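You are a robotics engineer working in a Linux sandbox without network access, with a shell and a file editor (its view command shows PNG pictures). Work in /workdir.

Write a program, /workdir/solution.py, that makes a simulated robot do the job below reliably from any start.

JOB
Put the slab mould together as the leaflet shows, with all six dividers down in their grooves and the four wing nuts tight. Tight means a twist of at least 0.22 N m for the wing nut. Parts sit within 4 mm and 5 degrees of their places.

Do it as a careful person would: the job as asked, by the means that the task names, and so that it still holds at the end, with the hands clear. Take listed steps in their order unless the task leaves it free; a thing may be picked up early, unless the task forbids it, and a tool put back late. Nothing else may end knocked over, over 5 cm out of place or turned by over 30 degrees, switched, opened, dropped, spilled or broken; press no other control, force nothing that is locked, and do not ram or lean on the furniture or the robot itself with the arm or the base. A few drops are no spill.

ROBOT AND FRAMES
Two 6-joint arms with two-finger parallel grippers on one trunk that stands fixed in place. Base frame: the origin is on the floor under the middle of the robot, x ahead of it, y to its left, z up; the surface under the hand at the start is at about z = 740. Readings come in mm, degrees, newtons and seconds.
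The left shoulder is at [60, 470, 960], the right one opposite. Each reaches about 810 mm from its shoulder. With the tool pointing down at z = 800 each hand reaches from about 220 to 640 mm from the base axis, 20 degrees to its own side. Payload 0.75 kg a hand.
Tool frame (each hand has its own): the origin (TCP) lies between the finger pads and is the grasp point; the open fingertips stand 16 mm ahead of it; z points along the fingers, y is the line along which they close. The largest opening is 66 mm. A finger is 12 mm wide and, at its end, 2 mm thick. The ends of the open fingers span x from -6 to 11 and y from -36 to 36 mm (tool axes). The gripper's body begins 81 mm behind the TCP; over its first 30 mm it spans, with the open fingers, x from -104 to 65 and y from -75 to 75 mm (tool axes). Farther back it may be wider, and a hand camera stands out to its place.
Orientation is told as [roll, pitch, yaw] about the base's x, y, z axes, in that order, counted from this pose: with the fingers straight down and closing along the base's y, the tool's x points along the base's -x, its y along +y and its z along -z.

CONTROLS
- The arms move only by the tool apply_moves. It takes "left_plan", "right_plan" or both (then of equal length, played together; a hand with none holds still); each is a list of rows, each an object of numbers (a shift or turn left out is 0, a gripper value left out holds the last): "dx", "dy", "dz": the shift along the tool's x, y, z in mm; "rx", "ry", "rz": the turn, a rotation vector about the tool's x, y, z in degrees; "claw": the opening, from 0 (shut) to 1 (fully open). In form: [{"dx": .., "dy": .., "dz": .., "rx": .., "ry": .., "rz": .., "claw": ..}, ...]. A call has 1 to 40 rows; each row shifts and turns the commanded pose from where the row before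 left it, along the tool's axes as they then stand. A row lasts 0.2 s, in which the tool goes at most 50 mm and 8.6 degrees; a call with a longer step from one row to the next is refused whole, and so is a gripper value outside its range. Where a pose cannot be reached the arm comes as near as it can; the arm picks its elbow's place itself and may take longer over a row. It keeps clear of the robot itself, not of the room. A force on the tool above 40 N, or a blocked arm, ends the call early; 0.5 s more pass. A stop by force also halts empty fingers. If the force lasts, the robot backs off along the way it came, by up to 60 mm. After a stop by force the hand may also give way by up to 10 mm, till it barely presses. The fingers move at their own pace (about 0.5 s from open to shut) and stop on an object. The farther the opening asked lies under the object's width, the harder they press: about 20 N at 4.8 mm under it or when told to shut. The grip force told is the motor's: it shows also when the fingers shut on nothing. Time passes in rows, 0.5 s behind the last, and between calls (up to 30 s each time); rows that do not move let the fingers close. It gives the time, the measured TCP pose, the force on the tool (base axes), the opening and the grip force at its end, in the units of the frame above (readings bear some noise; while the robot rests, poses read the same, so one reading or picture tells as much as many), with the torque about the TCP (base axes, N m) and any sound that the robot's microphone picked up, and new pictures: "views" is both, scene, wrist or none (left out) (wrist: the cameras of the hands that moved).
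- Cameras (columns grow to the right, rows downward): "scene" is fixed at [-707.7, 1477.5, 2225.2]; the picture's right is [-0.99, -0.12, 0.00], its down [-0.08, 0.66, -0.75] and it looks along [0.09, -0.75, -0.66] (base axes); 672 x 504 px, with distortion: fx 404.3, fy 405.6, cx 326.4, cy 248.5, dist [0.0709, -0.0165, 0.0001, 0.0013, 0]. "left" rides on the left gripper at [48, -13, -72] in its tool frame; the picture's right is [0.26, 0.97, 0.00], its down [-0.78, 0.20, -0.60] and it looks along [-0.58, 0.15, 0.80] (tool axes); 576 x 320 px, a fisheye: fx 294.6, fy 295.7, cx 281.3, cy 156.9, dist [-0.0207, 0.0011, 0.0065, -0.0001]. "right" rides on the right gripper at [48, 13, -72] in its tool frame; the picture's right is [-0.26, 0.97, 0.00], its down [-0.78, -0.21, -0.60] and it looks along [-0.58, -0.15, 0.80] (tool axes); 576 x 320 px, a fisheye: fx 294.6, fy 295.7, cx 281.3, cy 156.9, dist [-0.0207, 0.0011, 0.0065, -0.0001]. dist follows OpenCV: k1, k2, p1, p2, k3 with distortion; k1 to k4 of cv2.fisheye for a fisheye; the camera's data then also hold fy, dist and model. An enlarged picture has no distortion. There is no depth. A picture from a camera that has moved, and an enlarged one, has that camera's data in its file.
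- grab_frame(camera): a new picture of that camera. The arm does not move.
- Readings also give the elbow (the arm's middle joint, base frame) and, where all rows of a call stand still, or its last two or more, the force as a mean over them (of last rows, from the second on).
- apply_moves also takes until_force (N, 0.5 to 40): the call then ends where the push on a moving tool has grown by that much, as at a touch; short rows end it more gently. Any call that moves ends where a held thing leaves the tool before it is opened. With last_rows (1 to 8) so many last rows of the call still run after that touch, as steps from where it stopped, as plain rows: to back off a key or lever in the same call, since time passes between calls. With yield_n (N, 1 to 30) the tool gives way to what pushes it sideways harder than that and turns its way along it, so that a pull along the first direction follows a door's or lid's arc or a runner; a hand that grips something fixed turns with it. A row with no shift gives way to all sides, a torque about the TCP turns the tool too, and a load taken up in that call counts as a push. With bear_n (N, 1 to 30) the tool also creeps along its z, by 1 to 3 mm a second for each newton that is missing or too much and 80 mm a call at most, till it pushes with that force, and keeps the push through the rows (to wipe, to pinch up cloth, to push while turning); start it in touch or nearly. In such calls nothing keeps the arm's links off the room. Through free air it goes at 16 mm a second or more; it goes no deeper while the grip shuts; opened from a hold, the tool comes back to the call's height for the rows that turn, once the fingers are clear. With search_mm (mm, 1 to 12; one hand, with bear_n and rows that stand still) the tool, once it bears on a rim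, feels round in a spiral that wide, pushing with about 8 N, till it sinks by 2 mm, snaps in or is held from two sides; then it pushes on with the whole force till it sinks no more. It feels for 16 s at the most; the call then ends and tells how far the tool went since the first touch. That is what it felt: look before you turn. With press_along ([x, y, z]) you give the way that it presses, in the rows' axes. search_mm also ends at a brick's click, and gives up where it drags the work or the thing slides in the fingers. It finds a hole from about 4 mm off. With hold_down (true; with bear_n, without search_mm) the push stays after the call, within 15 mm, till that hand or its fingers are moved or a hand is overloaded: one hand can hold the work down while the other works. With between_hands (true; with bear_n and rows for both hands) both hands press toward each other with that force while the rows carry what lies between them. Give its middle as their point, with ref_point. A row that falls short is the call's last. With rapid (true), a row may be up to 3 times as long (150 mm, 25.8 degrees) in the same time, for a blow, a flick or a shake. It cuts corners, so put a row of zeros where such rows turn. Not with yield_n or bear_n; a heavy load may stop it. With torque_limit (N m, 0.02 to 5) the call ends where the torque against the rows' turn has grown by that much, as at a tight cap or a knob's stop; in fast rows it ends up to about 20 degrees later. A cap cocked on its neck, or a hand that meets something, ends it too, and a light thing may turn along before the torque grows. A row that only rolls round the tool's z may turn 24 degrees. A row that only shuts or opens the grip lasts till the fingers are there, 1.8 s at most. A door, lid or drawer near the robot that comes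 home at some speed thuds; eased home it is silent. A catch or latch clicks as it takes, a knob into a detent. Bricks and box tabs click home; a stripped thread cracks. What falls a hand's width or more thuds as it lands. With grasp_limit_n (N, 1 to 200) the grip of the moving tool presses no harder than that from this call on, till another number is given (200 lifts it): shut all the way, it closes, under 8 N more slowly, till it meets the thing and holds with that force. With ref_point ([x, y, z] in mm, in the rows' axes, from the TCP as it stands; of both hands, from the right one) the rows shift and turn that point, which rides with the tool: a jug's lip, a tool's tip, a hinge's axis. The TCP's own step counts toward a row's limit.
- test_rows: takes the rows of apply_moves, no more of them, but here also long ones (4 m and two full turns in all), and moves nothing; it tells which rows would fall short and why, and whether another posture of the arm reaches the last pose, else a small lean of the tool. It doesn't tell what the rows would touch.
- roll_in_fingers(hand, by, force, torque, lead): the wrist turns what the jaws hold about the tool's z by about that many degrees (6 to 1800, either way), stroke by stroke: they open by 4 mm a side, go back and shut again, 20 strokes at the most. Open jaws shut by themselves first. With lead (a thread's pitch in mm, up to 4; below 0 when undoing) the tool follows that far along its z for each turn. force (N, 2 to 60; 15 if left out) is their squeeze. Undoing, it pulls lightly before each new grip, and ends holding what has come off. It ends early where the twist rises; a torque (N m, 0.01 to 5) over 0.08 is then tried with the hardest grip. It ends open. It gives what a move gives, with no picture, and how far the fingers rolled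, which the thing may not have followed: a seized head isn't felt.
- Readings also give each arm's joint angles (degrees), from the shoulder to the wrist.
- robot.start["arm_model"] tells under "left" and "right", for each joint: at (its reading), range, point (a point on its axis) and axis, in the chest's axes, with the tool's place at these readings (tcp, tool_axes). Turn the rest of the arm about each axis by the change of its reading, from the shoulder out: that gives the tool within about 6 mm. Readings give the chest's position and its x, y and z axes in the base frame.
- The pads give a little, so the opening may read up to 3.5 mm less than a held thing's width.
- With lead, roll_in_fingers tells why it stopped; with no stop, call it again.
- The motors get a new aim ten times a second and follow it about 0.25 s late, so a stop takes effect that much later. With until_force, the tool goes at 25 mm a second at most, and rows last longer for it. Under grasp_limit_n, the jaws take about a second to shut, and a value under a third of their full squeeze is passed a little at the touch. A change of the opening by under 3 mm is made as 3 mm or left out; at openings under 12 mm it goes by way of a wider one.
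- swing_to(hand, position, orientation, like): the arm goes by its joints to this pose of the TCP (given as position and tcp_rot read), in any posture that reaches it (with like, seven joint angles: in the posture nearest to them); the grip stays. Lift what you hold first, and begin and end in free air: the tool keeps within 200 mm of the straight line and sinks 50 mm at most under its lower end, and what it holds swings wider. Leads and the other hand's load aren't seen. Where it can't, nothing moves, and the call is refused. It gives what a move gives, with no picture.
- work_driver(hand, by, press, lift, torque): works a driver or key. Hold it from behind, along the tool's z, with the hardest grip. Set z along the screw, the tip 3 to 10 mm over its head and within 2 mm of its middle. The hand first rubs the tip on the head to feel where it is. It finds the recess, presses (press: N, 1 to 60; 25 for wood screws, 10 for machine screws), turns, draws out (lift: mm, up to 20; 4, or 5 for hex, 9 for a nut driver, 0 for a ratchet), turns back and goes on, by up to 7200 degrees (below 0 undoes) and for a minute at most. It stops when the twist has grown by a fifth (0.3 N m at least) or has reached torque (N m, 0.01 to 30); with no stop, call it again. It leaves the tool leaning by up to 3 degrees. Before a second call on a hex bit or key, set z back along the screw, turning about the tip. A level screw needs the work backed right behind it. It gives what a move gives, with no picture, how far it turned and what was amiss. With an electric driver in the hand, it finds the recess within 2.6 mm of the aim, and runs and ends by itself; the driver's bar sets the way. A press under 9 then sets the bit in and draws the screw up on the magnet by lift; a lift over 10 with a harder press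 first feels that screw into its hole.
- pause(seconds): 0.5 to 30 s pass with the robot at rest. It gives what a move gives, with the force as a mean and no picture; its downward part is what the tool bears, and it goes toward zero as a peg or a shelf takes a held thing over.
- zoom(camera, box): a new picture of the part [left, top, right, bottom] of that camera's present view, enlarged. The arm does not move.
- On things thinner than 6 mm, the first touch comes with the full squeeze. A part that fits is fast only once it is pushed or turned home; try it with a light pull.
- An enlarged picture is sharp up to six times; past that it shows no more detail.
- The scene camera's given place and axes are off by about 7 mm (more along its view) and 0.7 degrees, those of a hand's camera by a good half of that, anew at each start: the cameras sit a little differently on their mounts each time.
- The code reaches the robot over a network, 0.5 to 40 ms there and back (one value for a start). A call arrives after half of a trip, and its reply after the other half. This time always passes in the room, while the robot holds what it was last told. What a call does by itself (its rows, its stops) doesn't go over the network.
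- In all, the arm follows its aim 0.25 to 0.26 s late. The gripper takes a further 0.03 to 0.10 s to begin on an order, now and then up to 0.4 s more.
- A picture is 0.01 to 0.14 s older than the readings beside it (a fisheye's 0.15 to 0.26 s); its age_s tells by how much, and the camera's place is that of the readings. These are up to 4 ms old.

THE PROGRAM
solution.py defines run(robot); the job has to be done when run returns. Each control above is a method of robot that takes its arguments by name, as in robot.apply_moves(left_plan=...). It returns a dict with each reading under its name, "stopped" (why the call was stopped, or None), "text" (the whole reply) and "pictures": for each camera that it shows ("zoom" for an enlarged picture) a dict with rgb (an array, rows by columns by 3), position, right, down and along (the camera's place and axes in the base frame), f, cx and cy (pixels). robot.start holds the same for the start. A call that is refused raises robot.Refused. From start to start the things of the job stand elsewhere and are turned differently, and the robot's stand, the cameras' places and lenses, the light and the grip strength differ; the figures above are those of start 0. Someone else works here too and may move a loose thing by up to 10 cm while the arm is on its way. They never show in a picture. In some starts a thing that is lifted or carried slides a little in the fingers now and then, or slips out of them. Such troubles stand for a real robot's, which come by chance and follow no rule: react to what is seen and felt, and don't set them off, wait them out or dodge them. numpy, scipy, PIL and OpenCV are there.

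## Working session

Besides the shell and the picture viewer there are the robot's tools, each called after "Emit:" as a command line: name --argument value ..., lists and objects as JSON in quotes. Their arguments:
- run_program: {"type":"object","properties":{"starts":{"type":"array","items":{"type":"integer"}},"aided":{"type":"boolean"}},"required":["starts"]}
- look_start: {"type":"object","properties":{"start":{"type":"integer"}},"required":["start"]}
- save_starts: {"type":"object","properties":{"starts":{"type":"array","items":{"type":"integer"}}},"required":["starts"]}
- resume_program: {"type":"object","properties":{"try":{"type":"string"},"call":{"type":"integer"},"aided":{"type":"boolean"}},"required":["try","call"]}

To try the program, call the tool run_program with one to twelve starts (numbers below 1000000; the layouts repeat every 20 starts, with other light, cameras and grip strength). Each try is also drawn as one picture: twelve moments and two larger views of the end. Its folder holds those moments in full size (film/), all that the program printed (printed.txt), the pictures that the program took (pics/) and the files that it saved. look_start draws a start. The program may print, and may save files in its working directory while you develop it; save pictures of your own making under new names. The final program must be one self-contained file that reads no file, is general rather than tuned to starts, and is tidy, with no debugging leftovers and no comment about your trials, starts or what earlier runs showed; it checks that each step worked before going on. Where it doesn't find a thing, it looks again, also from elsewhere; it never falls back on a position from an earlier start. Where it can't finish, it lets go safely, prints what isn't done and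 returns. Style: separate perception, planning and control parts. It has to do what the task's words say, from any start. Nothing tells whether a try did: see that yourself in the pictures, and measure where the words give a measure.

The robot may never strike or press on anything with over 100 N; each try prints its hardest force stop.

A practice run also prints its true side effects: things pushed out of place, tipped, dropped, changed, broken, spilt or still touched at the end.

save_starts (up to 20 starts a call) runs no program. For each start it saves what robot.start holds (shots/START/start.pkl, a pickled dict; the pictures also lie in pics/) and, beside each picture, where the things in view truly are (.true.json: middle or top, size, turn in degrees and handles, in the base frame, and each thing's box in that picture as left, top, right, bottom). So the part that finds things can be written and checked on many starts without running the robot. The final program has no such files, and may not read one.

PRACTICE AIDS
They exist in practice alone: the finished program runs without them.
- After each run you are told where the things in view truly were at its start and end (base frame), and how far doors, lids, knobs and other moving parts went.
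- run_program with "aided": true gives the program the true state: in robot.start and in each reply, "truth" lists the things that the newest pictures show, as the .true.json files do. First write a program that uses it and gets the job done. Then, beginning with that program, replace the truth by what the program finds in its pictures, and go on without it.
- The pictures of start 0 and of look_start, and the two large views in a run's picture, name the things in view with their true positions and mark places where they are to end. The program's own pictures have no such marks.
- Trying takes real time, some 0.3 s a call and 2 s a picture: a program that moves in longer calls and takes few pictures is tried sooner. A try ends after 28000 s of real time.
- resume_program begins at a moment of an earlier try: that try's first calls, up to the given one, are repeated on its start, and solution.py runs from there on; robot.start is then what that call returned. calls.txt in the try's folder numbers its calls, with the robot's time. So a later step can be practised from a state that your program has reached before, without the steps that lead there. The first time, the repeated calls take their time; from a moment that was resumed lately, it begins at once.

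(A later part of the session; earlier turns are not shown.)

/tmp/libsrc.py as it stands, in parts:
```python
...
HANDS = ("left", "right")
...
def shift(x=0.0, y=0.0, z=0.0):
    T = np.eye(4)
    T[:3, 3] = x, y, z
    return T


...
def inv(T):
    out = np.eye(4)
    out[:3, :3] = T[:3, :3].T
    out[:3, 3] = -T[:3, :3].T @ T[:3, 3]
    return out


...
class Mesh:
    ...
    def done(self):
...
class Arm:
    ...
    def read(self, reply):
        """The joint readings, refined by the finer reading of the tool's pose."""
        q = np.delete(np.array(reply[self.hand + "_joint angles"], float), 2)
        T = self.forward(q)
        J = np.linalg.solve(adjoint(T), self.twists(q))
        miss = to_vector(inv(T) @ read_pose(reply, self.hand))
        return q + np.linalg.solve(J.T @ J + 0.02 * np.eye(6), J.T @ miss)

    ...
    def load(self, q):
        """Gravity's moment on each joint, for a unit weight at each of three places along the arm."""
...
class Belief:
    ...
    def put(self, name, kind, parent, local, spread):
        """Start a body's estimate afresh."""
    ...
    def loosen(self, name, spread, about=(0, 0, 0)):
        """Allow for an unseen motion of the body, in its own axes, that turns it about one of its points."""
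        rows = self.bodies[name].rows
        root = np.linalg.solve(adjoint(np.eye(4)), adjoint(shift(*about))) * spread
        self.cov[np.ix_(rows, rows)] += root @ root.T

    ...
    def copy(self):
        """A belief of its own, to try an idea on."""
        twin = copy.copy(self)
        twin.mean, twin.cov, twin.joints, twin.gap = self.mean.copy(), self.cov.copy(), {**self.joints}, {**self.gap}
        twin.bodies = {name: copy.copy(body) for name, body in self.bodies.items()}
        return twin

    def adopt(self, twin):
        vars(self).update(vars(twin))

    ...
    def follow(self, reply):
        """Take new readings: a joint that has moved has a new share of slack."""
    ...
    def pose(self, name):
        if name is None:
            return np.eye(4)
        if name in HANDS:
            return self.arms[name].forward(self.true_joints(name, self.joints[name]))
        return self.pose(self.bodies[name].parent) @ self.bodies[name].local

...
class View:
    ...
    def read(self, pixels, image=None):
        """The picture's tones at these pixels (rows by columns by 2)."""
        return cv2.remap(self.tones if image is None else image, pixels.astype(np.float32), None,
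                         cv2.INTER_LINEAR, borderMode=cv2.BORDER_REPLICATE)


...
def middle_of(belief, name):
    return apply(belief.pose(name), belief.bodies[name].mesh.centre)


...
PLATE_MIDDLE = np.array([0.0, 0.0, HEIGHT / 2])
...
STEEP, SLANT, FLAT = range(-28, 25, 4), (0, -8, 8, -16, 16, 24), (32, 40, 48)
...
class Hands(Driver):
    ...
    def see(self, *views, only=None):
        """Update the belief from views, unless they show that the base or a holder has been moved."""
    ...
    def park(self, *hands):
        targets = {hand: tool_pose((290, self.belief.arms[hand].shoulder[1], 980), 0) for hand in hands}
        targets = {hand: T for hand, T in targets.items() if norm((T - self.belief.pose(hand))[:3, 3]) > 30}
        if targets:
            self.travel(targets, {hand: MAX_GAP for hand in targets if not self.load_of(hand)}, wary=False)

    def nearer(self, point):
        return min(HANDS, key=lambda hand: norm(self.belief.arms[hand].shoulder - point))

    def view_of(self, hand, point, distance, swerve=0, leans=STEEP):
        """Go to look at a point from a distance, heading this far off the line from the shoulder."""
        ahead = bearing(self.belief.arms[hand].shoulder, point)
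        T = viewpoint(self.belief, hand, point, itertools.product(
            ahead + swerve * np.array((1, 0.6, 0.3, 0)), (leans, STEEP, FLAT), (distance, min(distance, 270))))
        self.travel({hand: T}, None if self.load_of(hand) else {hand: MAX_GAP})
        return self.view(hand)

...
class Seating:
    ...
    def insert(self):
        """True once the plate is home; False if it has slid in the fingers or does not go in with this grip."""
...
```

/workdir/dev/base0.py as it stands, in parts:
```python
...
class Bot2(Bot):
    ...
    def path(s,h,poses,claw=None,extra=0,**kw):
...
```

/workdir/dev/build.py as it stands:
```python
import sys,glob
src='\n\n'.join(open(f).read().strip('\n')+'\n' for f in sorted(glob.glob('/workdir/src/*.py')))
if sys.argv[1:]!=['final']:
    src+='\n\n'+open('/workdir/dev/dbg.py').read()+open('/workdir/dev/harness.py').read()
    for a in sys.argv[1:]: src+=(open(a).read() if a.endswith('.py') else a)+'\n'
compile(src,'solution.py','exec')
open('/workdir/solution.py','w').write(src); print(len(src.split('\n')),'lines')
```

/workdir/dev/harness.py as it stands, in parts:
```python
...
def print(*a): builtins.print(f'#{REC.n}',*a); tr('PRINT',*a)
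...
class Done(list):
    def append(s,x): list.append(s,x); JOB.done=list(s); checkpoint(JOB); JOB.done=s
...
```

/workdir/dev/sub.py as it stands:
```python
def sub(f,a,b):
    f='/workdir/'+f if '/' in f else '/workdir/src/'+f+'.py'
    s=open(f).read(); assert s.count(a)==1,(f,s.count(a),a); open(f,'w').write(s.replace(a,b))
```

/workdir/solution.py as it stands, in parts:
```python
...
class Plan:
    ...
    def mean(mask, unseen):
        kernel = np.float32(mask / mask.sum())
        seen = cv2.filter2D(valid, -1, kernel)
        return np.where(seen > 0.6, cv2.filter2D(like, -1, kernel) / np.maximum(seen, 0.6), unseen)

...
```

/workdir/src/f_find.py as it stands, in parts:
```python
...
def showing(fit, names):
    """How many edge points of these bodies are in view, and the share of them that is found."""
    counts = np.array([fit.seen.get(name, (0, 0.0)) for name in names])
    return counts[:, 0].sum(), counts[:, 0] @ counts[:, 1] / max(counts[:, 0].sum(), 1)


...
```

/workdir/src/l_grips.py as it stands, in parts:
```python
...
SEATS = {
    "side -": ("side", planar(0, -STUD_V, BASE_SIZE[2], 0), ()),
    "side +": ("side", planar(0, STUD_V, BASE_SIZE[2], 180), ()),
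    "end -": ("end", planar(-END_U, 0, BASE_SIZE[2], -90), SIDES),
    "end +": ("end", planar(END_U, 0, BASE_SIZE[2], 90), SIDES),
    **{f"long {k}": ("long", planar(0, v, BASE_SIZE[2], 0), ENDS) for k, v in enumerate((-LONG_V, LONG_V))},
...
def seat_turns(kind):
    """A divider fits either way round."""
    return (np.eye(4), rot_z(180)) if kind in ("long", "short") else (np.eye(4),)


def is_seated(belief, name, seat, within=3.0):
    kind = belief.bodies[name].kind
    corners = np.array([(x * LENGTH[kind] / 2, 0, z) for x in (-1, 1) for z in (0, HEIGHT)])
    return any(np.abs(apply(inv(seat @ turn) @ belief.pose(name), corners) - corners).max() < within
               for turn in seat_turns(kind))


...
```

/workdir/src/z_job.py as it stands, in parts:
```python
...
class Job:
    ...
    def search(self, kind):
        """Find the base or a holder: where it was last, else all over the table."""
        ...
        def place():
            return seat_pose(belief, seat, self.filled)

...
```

View /tmp/rev400.png

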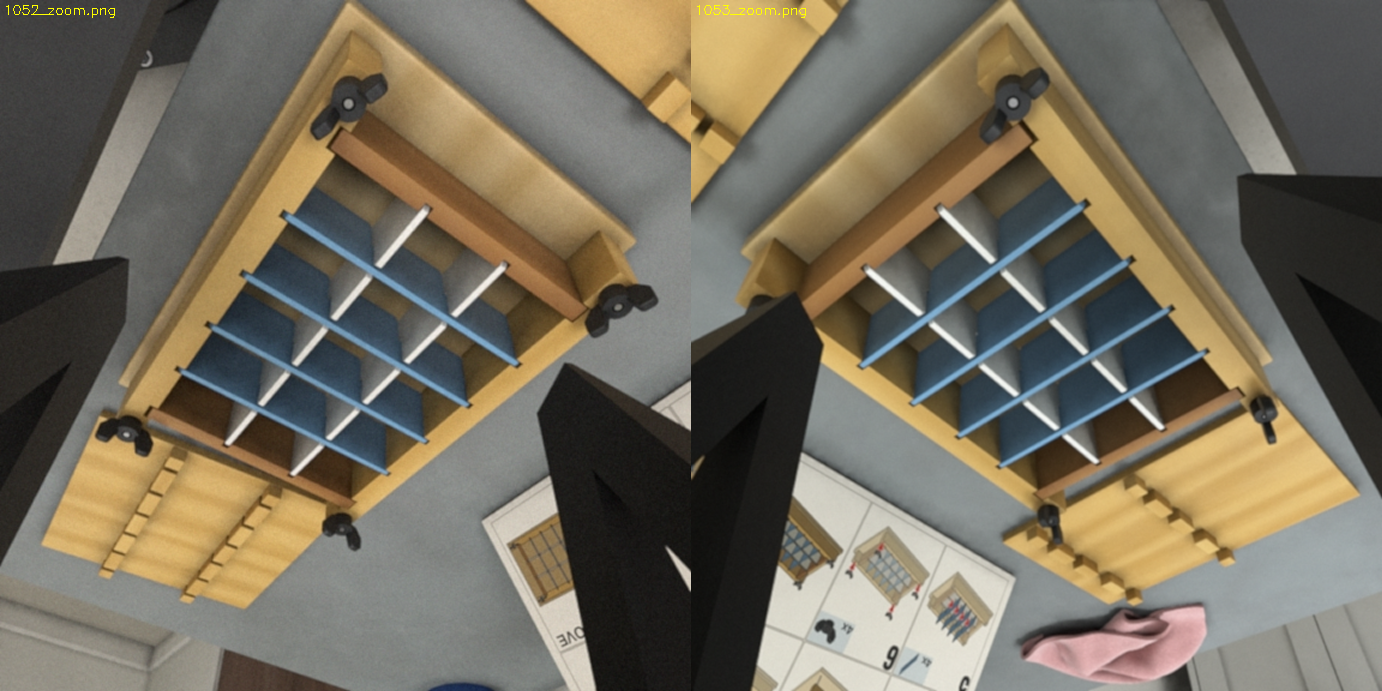

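```bash
cd /workdir; sed -n 1,135p src/q_plates.py; grep -n "def release" -A32 src/q_plates.py
```

```text
# ----------------------------------------------------------------------------
# Control: taking, passing and seating walls and dividers
# ----------------------------------------------------------------------------

def loosen_held(belief, name, spread):
    """Allow for a held plate having moved about the pads; spread is given as for a grip on its faces."""
    grip = inv(belief.bodies[name].local)
    order = range(6) if pinched(grip) == FACES else (0, 2, 1, 3, 5, 4)
    belief.loosen(name, np.take(spread, order), apply(grip, PAD))


def let_slip(belief, name, amount):
    """Allow for a held plate having slid and pivoted between the pads."""
    loosen_held(belief, name, (amount, 0.03, amount, 0.08, amount, 0.05))


def watch_held(hands, name, slip, *views):
    """Measure a held plate, allowing for a longer slide if it does not show after a short one."""
    for amount in (slip, 9.0):
        let_slip(hands.belief, name, amount)
        count, share = showing(hands.see(*views), [name])
        if share > 0.5 or count < 15:
            return


def clasp(hands, hand, name):
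    """Shut the fingers on a plate. They set its plane; its place within that plane is as believed."""
    belief, body = hands.belief, hands.belief.bodies[name]
    opening, gap = belief.gap[hand], hands.grip(hand, 0)
    local = inv(belief.pose(hand)) @ belief.pose(name)
    axis = pinched(inv(local))
    if abs(gap + 0.8 - (body.mesh.high - body.mesh.low)[axis]) > 2.0:
        hands.grip(hand, opening)
        hands.go(hand, raised(belief.pose(hand), LINE_UP), speed=15)
        raise Trouble(f"the {hand} hand did not get hold of the {name}")
    pad, normal = apply(inv(local), PAD), local[:3, axis] * np.sign(local[1, axis])
    pad[axis] = body.mesh.centre[axis]
    local = to_pose(np.r_[0, 0, 0, unit(np.cross(normal, (0, 1, 0))) * angle_between(normal, (0, 1, 0))]) @ local
    belief.put(name, body.kind, hand, shift(*PAD - apply(local, pad)) @ local, np.zeros(6))
    loosen_held(belief, name, (1.0, 0.25, 1.0, 0.4, 0.8, 0.3))


def inspect_plate(hands, name):
    """Measure a fallen plate from several sides, and tell which face is up. True if it shows."""
    belief, body = hands.belief, hands.belief.bodies[name]
    hand, shares = hands.nearer(middle_of(belief, name)), []
    votes = np.array([6.0 + 40 * belief.pose(name)[2, 2], 0.0])
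    for swerve in (-65, 0, 65):
        belief.loosen(name, (1.5, 1, 1, 2, 0.5, 0.5), PLATE_MIDDLE)
        hands.see(hands.view_of(hand, middle_of(belief, name), 330, swerve, SLANT))
        view, sights = hands.close_up(hand, middle_of(belief, name), LENGTH[body.kind] / 2 + 15), []
        for flip in FLIPS[:2]:
            twin = belief.copy()
            twin.bodies[name].local = twin.bodies[name].local @ flip
            sights.append(showing(Fit(twin, [view], [name]), [name]))
        votes += [count * (share - 0.5) for count, share in sights]
        shares.append(max(share for _, share in sights))
    T = inv(belief.pose("base")) @ belief.pose(name) @ FLIPS[votes.argmax()]
    belief.put(name, body.kind, "base", T, (1.5, 1, 1, 2, 0.5, 0.5))
    belief.attach(name, None)
    return np.median(shares) > 0.5


def take_plate(hands, hand, grip, name):
    belief, kind = hands.belief, hands.belief.bodies[name].kind
    hands.travel({hand: raised(belief.pose(name) @ grip, HOVER)}, {hand: opening_for(kind, grip)})
    count, share = showing(hands.look(hand), [name])
    if count > 25 and share < 0.25:
        belief.forget(name)
        raise Moved(name)
    belief.failed_grips.append(belief.pose(name) @ grip)
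    hands.approach(hand, belief.pose(name) @ grip, rise=LINE_UP)
    hands.look(hand)
    hands.settle(hand, belief.pose(name) @ grip, 1.5, upright=1.5 if pinched(grip) == FACES else 0.8)
    try:
        clasp(hands, hand, name)
    except Trouble:
        belief.forget(name)
        raise
    belief.failed_grips.pop()
    hands.withdraw(hand, 32, speed=10)
    watch_held(hands, name, 1.0, hands.view(hand))


def pass_plate(hands, name, grip, meeting):
    """Hand a plate over in the air to the other hand."""
    belief, kind = hands.belief, hands.belief.bodies[name].kind
    giver = belief.carrier(name)
    taker, opening = OTHER[giver], opening_for(kind, inv(belief.bodies[name].local))
    outward = shift(y=150 * np.sign(belief.arms[taker].shoulder[1]))
    hands.travel({giver: meeting @ inv(belief.bodies[name].local)})
    waiting = outward @ raised(belief.pose(name) @ grip, HOVER + 15)
    hands.travel({taker: waiting}, {taker: OPENING[kind] + 8}, wary=False)
    watch_held(hands, name, 2.0, hands.view(taker), hands.view(giver))
    hands.go(taker, raised(belief.pose(name) @ grip, HOVER), speed=20)
    watch_held(hands, name, 0.3, hands.view(taker), hands.view(giver))
    hands.approach(taker, belief.pose(name) @ grip, rise=LINE_UP)
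    hands.look(taker)
    hands.settle(taker, belief.pose(name) @ grip, 1.2)
    clasp(hands, taker, name)
    hands.grip(giver, opening + 8, 3)
    away = belief.pose(giver) @ shift(z=-HOVER)
    hands.go(giver, away, inv(outward) @ shift(z=30) @ away, speed=20)
    let_slip(belief, name, 1.0)


def leave_plate(hands, name, place):
    """Put a held plate down outside its seat."""
    belief = hands.belief
    hand = belief.carrier(name)

    def target(rise):
        return shift(z=rise) @ place @ inv(belief.bodies[name].local)

    hands.travel({hand: target(30)})
    watch_held(hands, name, 1.0, hands.view(hand))
    hands.settle(hand, target(20), 0.8)
    hands.go(hand, target(-1), speed=5, touching=True)
    belief.forget(name)
    hands.grip(hand, belief.gap[hand] + 14)
    hands.withdraw(hand, 60, speed=10)


class Seating:
    """Lowers a held plate into its seat, while the other hand's camera watches."""

    def __init__(self, hands, name, seat):
        self.hands, self.belief, self.name, self.seat = hands, hands.belief, name, seat
        self.hand, self.kind = self.belief.carrier(name), self.belief.bodies[name].kind
        self.entry = entry_height(self.kind)
        self.corners = np.array([(x * (LENGTH[self.kind] / 2 - 3), 0, 0) for x in (-1, 1)])

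    def at(self, rise, sides=(0, 0), along=0.0):
        """The hand's pose with the plate this high above its seat and its two ends this far to the side."""
        yaw = (sides[1] - sides[0]) / LENGTH[self.kind] / RAD
216:    def release(self):
217-        """Let go, rise, and see that the plate stands in its seat."""
218-        hands, belief, hand, name = self.hands, self.belief, self.hand, self.name
219-        hands.go(hand, belief.pose(hand), touching=True, rest=0)
220-        hands.grip(hand, THICKNESS[self.kind] + 10, 3)
221-        local = inv(belief.pose("base")) @ self.seat()
222-        belief.put(name, self.kind, "base", local, (0.8, 0.5, 1.5, 0.6, 0.8, 0.2))
223-        hands.withdraw(hand, 60)
224-        hands.grip(hand, MAX_GAP, 2)
225-        nudge_mould(belief)
226-        _, share = showing(hands.see(*self.views()), [name])
227-        ends = self.ends()
228-        if share < 0.3 or ends[:, 2].max() > 3.2:
229-            raise Trouble(f"the {name} is not down in its seat")
230-        yaw = np.diff(ends[:, 1])[0].clip(-1.5, 1.5) / LENGTH[self.kind] / RAD
231-        rest = planar(*ends[:, :2].mean(0).clip(-1.5, 1.5), 0, yaw)
232-        belief.put(name, self.kind, "base", local @ rest, (0.5, 0.3, 0.2, 0.5, 0.1, 0.15))
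233-
234-
235-def nudge_mould(belief, amount=1.0):
236-    """Allow for the base and the parts on it having been jogged."""
237-    belief.loosen("base", amount * np.array((0.4, 0.4, 0, 0, 0, 0.12)))
238-    for name in belief.children("base"):
239-        if belief.bodies[name].kind != "nut":
240-            belief.loosen(name, min(amount, 2.5) * np.array((0.2, 0.15, 0, 0.15, 0, 0.05)))
```

```bash
cd /workdir; grep -n "def seat_turns" -A6 src/l_grips.py; python3 - <<'EOF'
import sys; sys.path.insert(0,'/workdir/dev')
from sub import sub
sub('q_plates','''def take_plate(hands, hand, grip, name):
''','''def confirm_seated(hands, name, seat):
    """Measure a part of the mould afresh from two sides. True if it stands in this seat on the base."""
    belief, body, shares = hands.belief, hands.belief.bodies[name], []
    local = min((seat @ turn for turn in seat_turns(body.kind)), key=lambda T: np.abs(T - body.local).sum())
    belief.put(name, body.kind, "base", local, np.zeros(6))
    point = middle_of(belief, name)
    for swerve in (-55, 55):
        belief.loosen(name, (1.2, 1, 2, 0.6, 0.6, 0.4), PLATE_MIDDLE)
        shares.append(showing(hands.see(hands.view_of(hands.nearer(point), point, 300, swerve, SLANT)), [name])[1])
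    return min(shares) > 0.5 and is_seated(belief, name, belief.pose("base") @ seat, 4.0)


def take_plate(hands, hand, grip, name):
''')
sub('z_job','''        """Look at the mould from two sides at once, and strike off what is not in its place."""''',
'''        """Look at the mould from two sides at once, and strike off what a second look finds out of place too."""''')
sub('z_job','''            if seat in self.done and not is_seated(belief, name, belief.pose("base") @ SEATS[seat][1], 4.0):
                self.done.remove(seat)
''','''            place = SEATS[seat][1]
            if seat in self.done and not (is_seated(belief, name, belief.pose("base") @ place, 4.0)
                                          or confirm_seated(hands, name, place)):
                self.done.remove(seat)
''')
EOF
cat > /tmp/x_conf.py <<'EOF'
RESUME="039_start215/ck%d.pkl"%int(open('/tmp/ckn').read()); DRAW=False
def experiment(job):
    H=job.hands
    for seat in ('end -','side +','long 0','short 2'):
        name=job.filled[seat]; out=[]
        for off in (shift(z=-7),shift(y=6),shift()):
            keep=job.belief.copy()
            ok=confirm_seated(H,name,SEATS[seat][1]@off)
            out.append((bool(ok),(inv(SEATS[seat][1])@job.belief.bodies[name].local)[:3,3].round(1).tolist()))
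            job.belief.adopt(keep); job.belief.follow(H.reply)
        print(seat,'7 mm high / 6 mm aside / right:',out)
    H.park(*HANDS)
EOF
grep CHECKPOINT runs/039_start215/trace.txt | tail -3
```

```text
50:def seat_turns(kind):
51-    """A divider fits either way round."""
52-    return (np.eye(4), rot_z(180)) if kind in ("long", "short") else (np.eye(4),)
53-
54-
55-def is_seated(belief, name, seat, within=3.0):
56-    kind = belief.bodies[name].kind
#830 CHECKPOINT  ['wing nut 3'] t 1305.0
#986 CHECKPOINT  ['wing nut 4'] t 1546.8
#995 CHECKPOINT  ['review'] t 1560.9
```

```bash
cd /workdir; tail -2 runs/039_start215/calls.txt; sed -i '1s/.*/RESUME="039_start215\/ck995.pkl"; DRAW=False/' /tmp/x_conf.py; python3 dev/build.py /tmp/x_conf.py
```

```text
995 1561.2 s zoom
996 1564.8 s apply_moves
3420 lines
```

Emit:
resume_program --try "039_start215" --call 995

```text
start 215: the program ran to its end; ended at 1680 s after 50 calls; force stops 0; side effects: none; picture: runs/041_start215/film.png
truly, at the start (base frame, mm): slab mould base middle [524.0, 61.0, 780.0], turned 91.0 degrees; mould side middle [516.0, 464.0, 775.0], turned -7.0 degrees; mould end middle [559.0, 362.0, 775.0], turned -7.0 degrees; long divider middle [488.0, -148.0, 775.0], turned -6.0 degrees; mould side middle [510.0, 414.0, 775.0], turned -7.0 degrees; mould end middle [553.0, 318.0, 775.0], turned -7.0 degrees; long divider middle [484.0, -188.0, 775.0], turned -6.0 degrees; short divider middle [480.0, -228.0, 775.0], turned -6.0 degrees; short divider middle [476.0, -267.0, 775.0], turned -6.0 degrees; short divider middle [472.0, -307.0, 775.0], turned -6.0 degrees; short divider middle [468.0, -347.0, 775.0], turned -6.0 degrees; wing nut middle [437.0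, 379.0, 762.0], turned -7.0 degrees; wing nut middle [431.0, 332.0, 762.0], turned -7.0 degrees; wing nut middle [380.0, 386.0, 762.0], turned -7.0 degrees; wing nut middle [375.0, 339.0, 762.0], turned -7.0 degrees; divider holder middle [478.0, -248.0, 752.0], turned -96.0 degrees
truly, at the end (base frame, mm): slab mould base middle [425.0, 54.0, 780.0], turned 87.0 degrees; mould side middle [520.0, 49.0, 783.0], turned 87.0 degrees; mould end middle [433.0, 172.0, 783.0], turned 177.0 degrees; long divider middle [456.0, 52.0, 783.0], turned 87.0 degrees; mould side middle [330.0, 58.0, 783.0], turned -93.0 degrees; mould end middle [419.0, -66.0, 783.0], turned -3.0 degrees; long divider middle [397.0, 55.0, 783.0], turned -93.0 degrees; short divider middle [422.0, -16.0, 783.0], turned 177.0 degrees; short divider middle [425.0, 31.0, 783.0], turned -3.0 degrees; short divider middle [428.0, 76.0, 783.0], turned 177.0 degrees; short divider middle [430.0, 122.0, 783.0], turned 177.0 degrees; wing nut middle [527.0, 188.0, 820.0], turned 80.0 degrees; wing nut middle [513.0, -90.0, 820.0], turned -14.0 degrees; wing nut middle [337.0, 197.0, 820.0], turned 82.0 degrees; wing nut middle [323.0, -80.0, 820.0], turned 7.0 degrees; wall holder middle [507.0, 395.0, 752.0], turned -97.0 degrees
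#1007 end - 7 mm high / 6 mm aside / right: [(False, [0.9, -0.4, 0.3]), (False, [-0.4, 3.9, -4.7]), (False, [0.1, -1.0, 1.3])]
#1019 side + 7 mm high / 6 mm aside / right: [(False, [0.4, 0.9, 1.0]), (False, [-0.0, 0.3, 0.8]), (True, [-0.2, 0.2, 1.2])]
#1032 long 0 7 mm high / 6 mm aside / right: [(False, [-0.8, -1.6, 0.9]), (False, [-1.9, 0.2, 3.3]), (True, [-0.5, -1.9, 0.4])]
#1044 short 2 7 mm high / 6 mm aside / right: [(False, [-0.7, 0.8, 1.4]), (False, [-1.3, 0.9, 1.5]), (False, [-0.6, 1.0, 2.0])]
s/041_start215 calls 1045 pics 24 real 82 cpu 7 done 20
```

```bash
cd /workdir; python3 - <<'EOF'
import re,pickle
J=pickle.load(open('/workdir/runs/039_start215/ck995.pkl','rb'))[2]['filled']
L=[l for l in open('/workdir/runs/041_start215/trace.txt') if '   fit' in l]
print(len(L))
for i,l in enumerate(L):
    seat=('end -','side +','long 0','short 2')[i//6]; m=re.search(re.escape(J[seat])+r':(\S+)',l)
    print(seat,('high','aside','right')[i%6//2],m and m.group(1),l.split()[-1])
EOF
```

```text
24
end - high 65/0.55 24
end - high 99/0.73 15
end - aside 73/0.08 22
end - aside 67/0.60 33
end - right 77/0.44 15
end - right 99/0.72 10
side + high 57/0.95 26
side + high 50/0.98 16
side + aside 34/0.85 45
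side + aside 107/0.98 14
side + right 36/0.94 16
side + right 95/0.98 15
long 0 high 76/0.63 35
long 0 high 92/0.84 23
long 0 aside 59/0.34 23
long 0 aside 96/0.81 35
long 0 right 76/0.66 15
long 0 right 93/0.76 21
short 2 high 74/0.61 40
short 2 high 72/0.44 18
short 2 aside 68/0.59 38
short 2 aside 73/0.45 18
short 2 right 99/0.73 27
short 2 right 72/0.47 17
```

```bash
cd /workdir; python3 - <<'EOF'
import sys; sys.path.insert(0,'/workdir/dev')
from sub import sub
sub('q_plates','    return min(shares) > 0.5 and is_seated(','    return np.mean(shares) > 0.5 and is_seated(')
EOF
python3 dev/build.py final; python3 dev/lint.py; python3 -c "import os; os.chdir('/tmp'); import runpy; runpy.run_path('/workdir/solution.py')" && echo import ok; md5sum solution.py; cp solution.py dev/final_042.py; diff dev/final_040.py solution.py; awk 'length>120' solution.py | wc -l; grep -n -i "open(\|pickle\|trial[s ]\|start [0-9]\|debug\|TODO\|truth" solution.py | head
```

```text
3242 lines
unused ['run']
attrs never read []
undefined set()
import ok
1c00369182e56da1ef26c60d48f2389b  solution.py
2420a2421,2432
> def confirm_seated(hands, name, seat):
>     """Measure a part of the mould afresh from two sides. True if it stands in this seat on the base."""
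>     belief, body, shares = hands.belief, hands.belief.bodies[name], []
>     local = min((seat @ turn for turn in seat_turns(body.kind)), key=lambda T: np.abs(T - body.local).sum())
>     belief.put(name, body.kind, "base", local, np.zeros(6))
>     point = middle_of(belief, name)
>     for swerve in (-55, 55):
>         belief.loosen(name, (1.2, 1, 2, 0.6, 0.6, 0.4), PLATE_MIDDLE)
>         shares.append(showing(hands.see(hands.view_of(hands.nearer(point), point, 300, swerve, SLANT)), [name])[1])
>     return np.mean(shares) > 0.5 and is_seated(belief, name, belief.pose("base") @ seat, 4.0)
> 
> 
3169c3181
<         """Look at the mould from two sides at once, and strike off what is not in its place."""
---
>         """Look at the mould from two sides at once, and strike off what a second look finds out of place too."""
3180c3192,3194
<             if seat in self.done and not is_seated(belief, name, belief.pose("base") @ SEATS[seat][1], 4.0):
---
>             place = SEATS[seat][1]
>             if seat in self.done and not (is_seated(belief, name, belief.pose("base") @ place, 4.0)
>                                           or confirm_seated(hands, name, place)):
0
595:        """World pose of a body or hand, and its twist per unit of each state; step: a trial change."""
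913:        trials = samples[::len(samples) // 100 + 1]
914:        near = norm((samples - trials[:, None]) / (0.25, 0.06, 0.06)) < 1
985:    plan, trials = Plan(belief, view, TABLE_Z + 16, 5.0), []
1003:                trials.append((share - 0.002 * fit.surprise, fit))
1004:    return max(trials, key=lambda trial: trial[0], default=(0, None))[1]
1127:    trials, tried = [], []
1141:            trials.append((share - 0.003 * fit.surprise + 0.05 * (tilt_of(T) < 1), fit))
1142:    return max(trials, key=lambda trial: trial[0], default=(0, None))[1]
1244:        trials = np.repeat(poses, 24, 0) @ pose_stack(steps[:, :3], Rotation.from_rotvec(steps[:, 3:], degrees=True))
```

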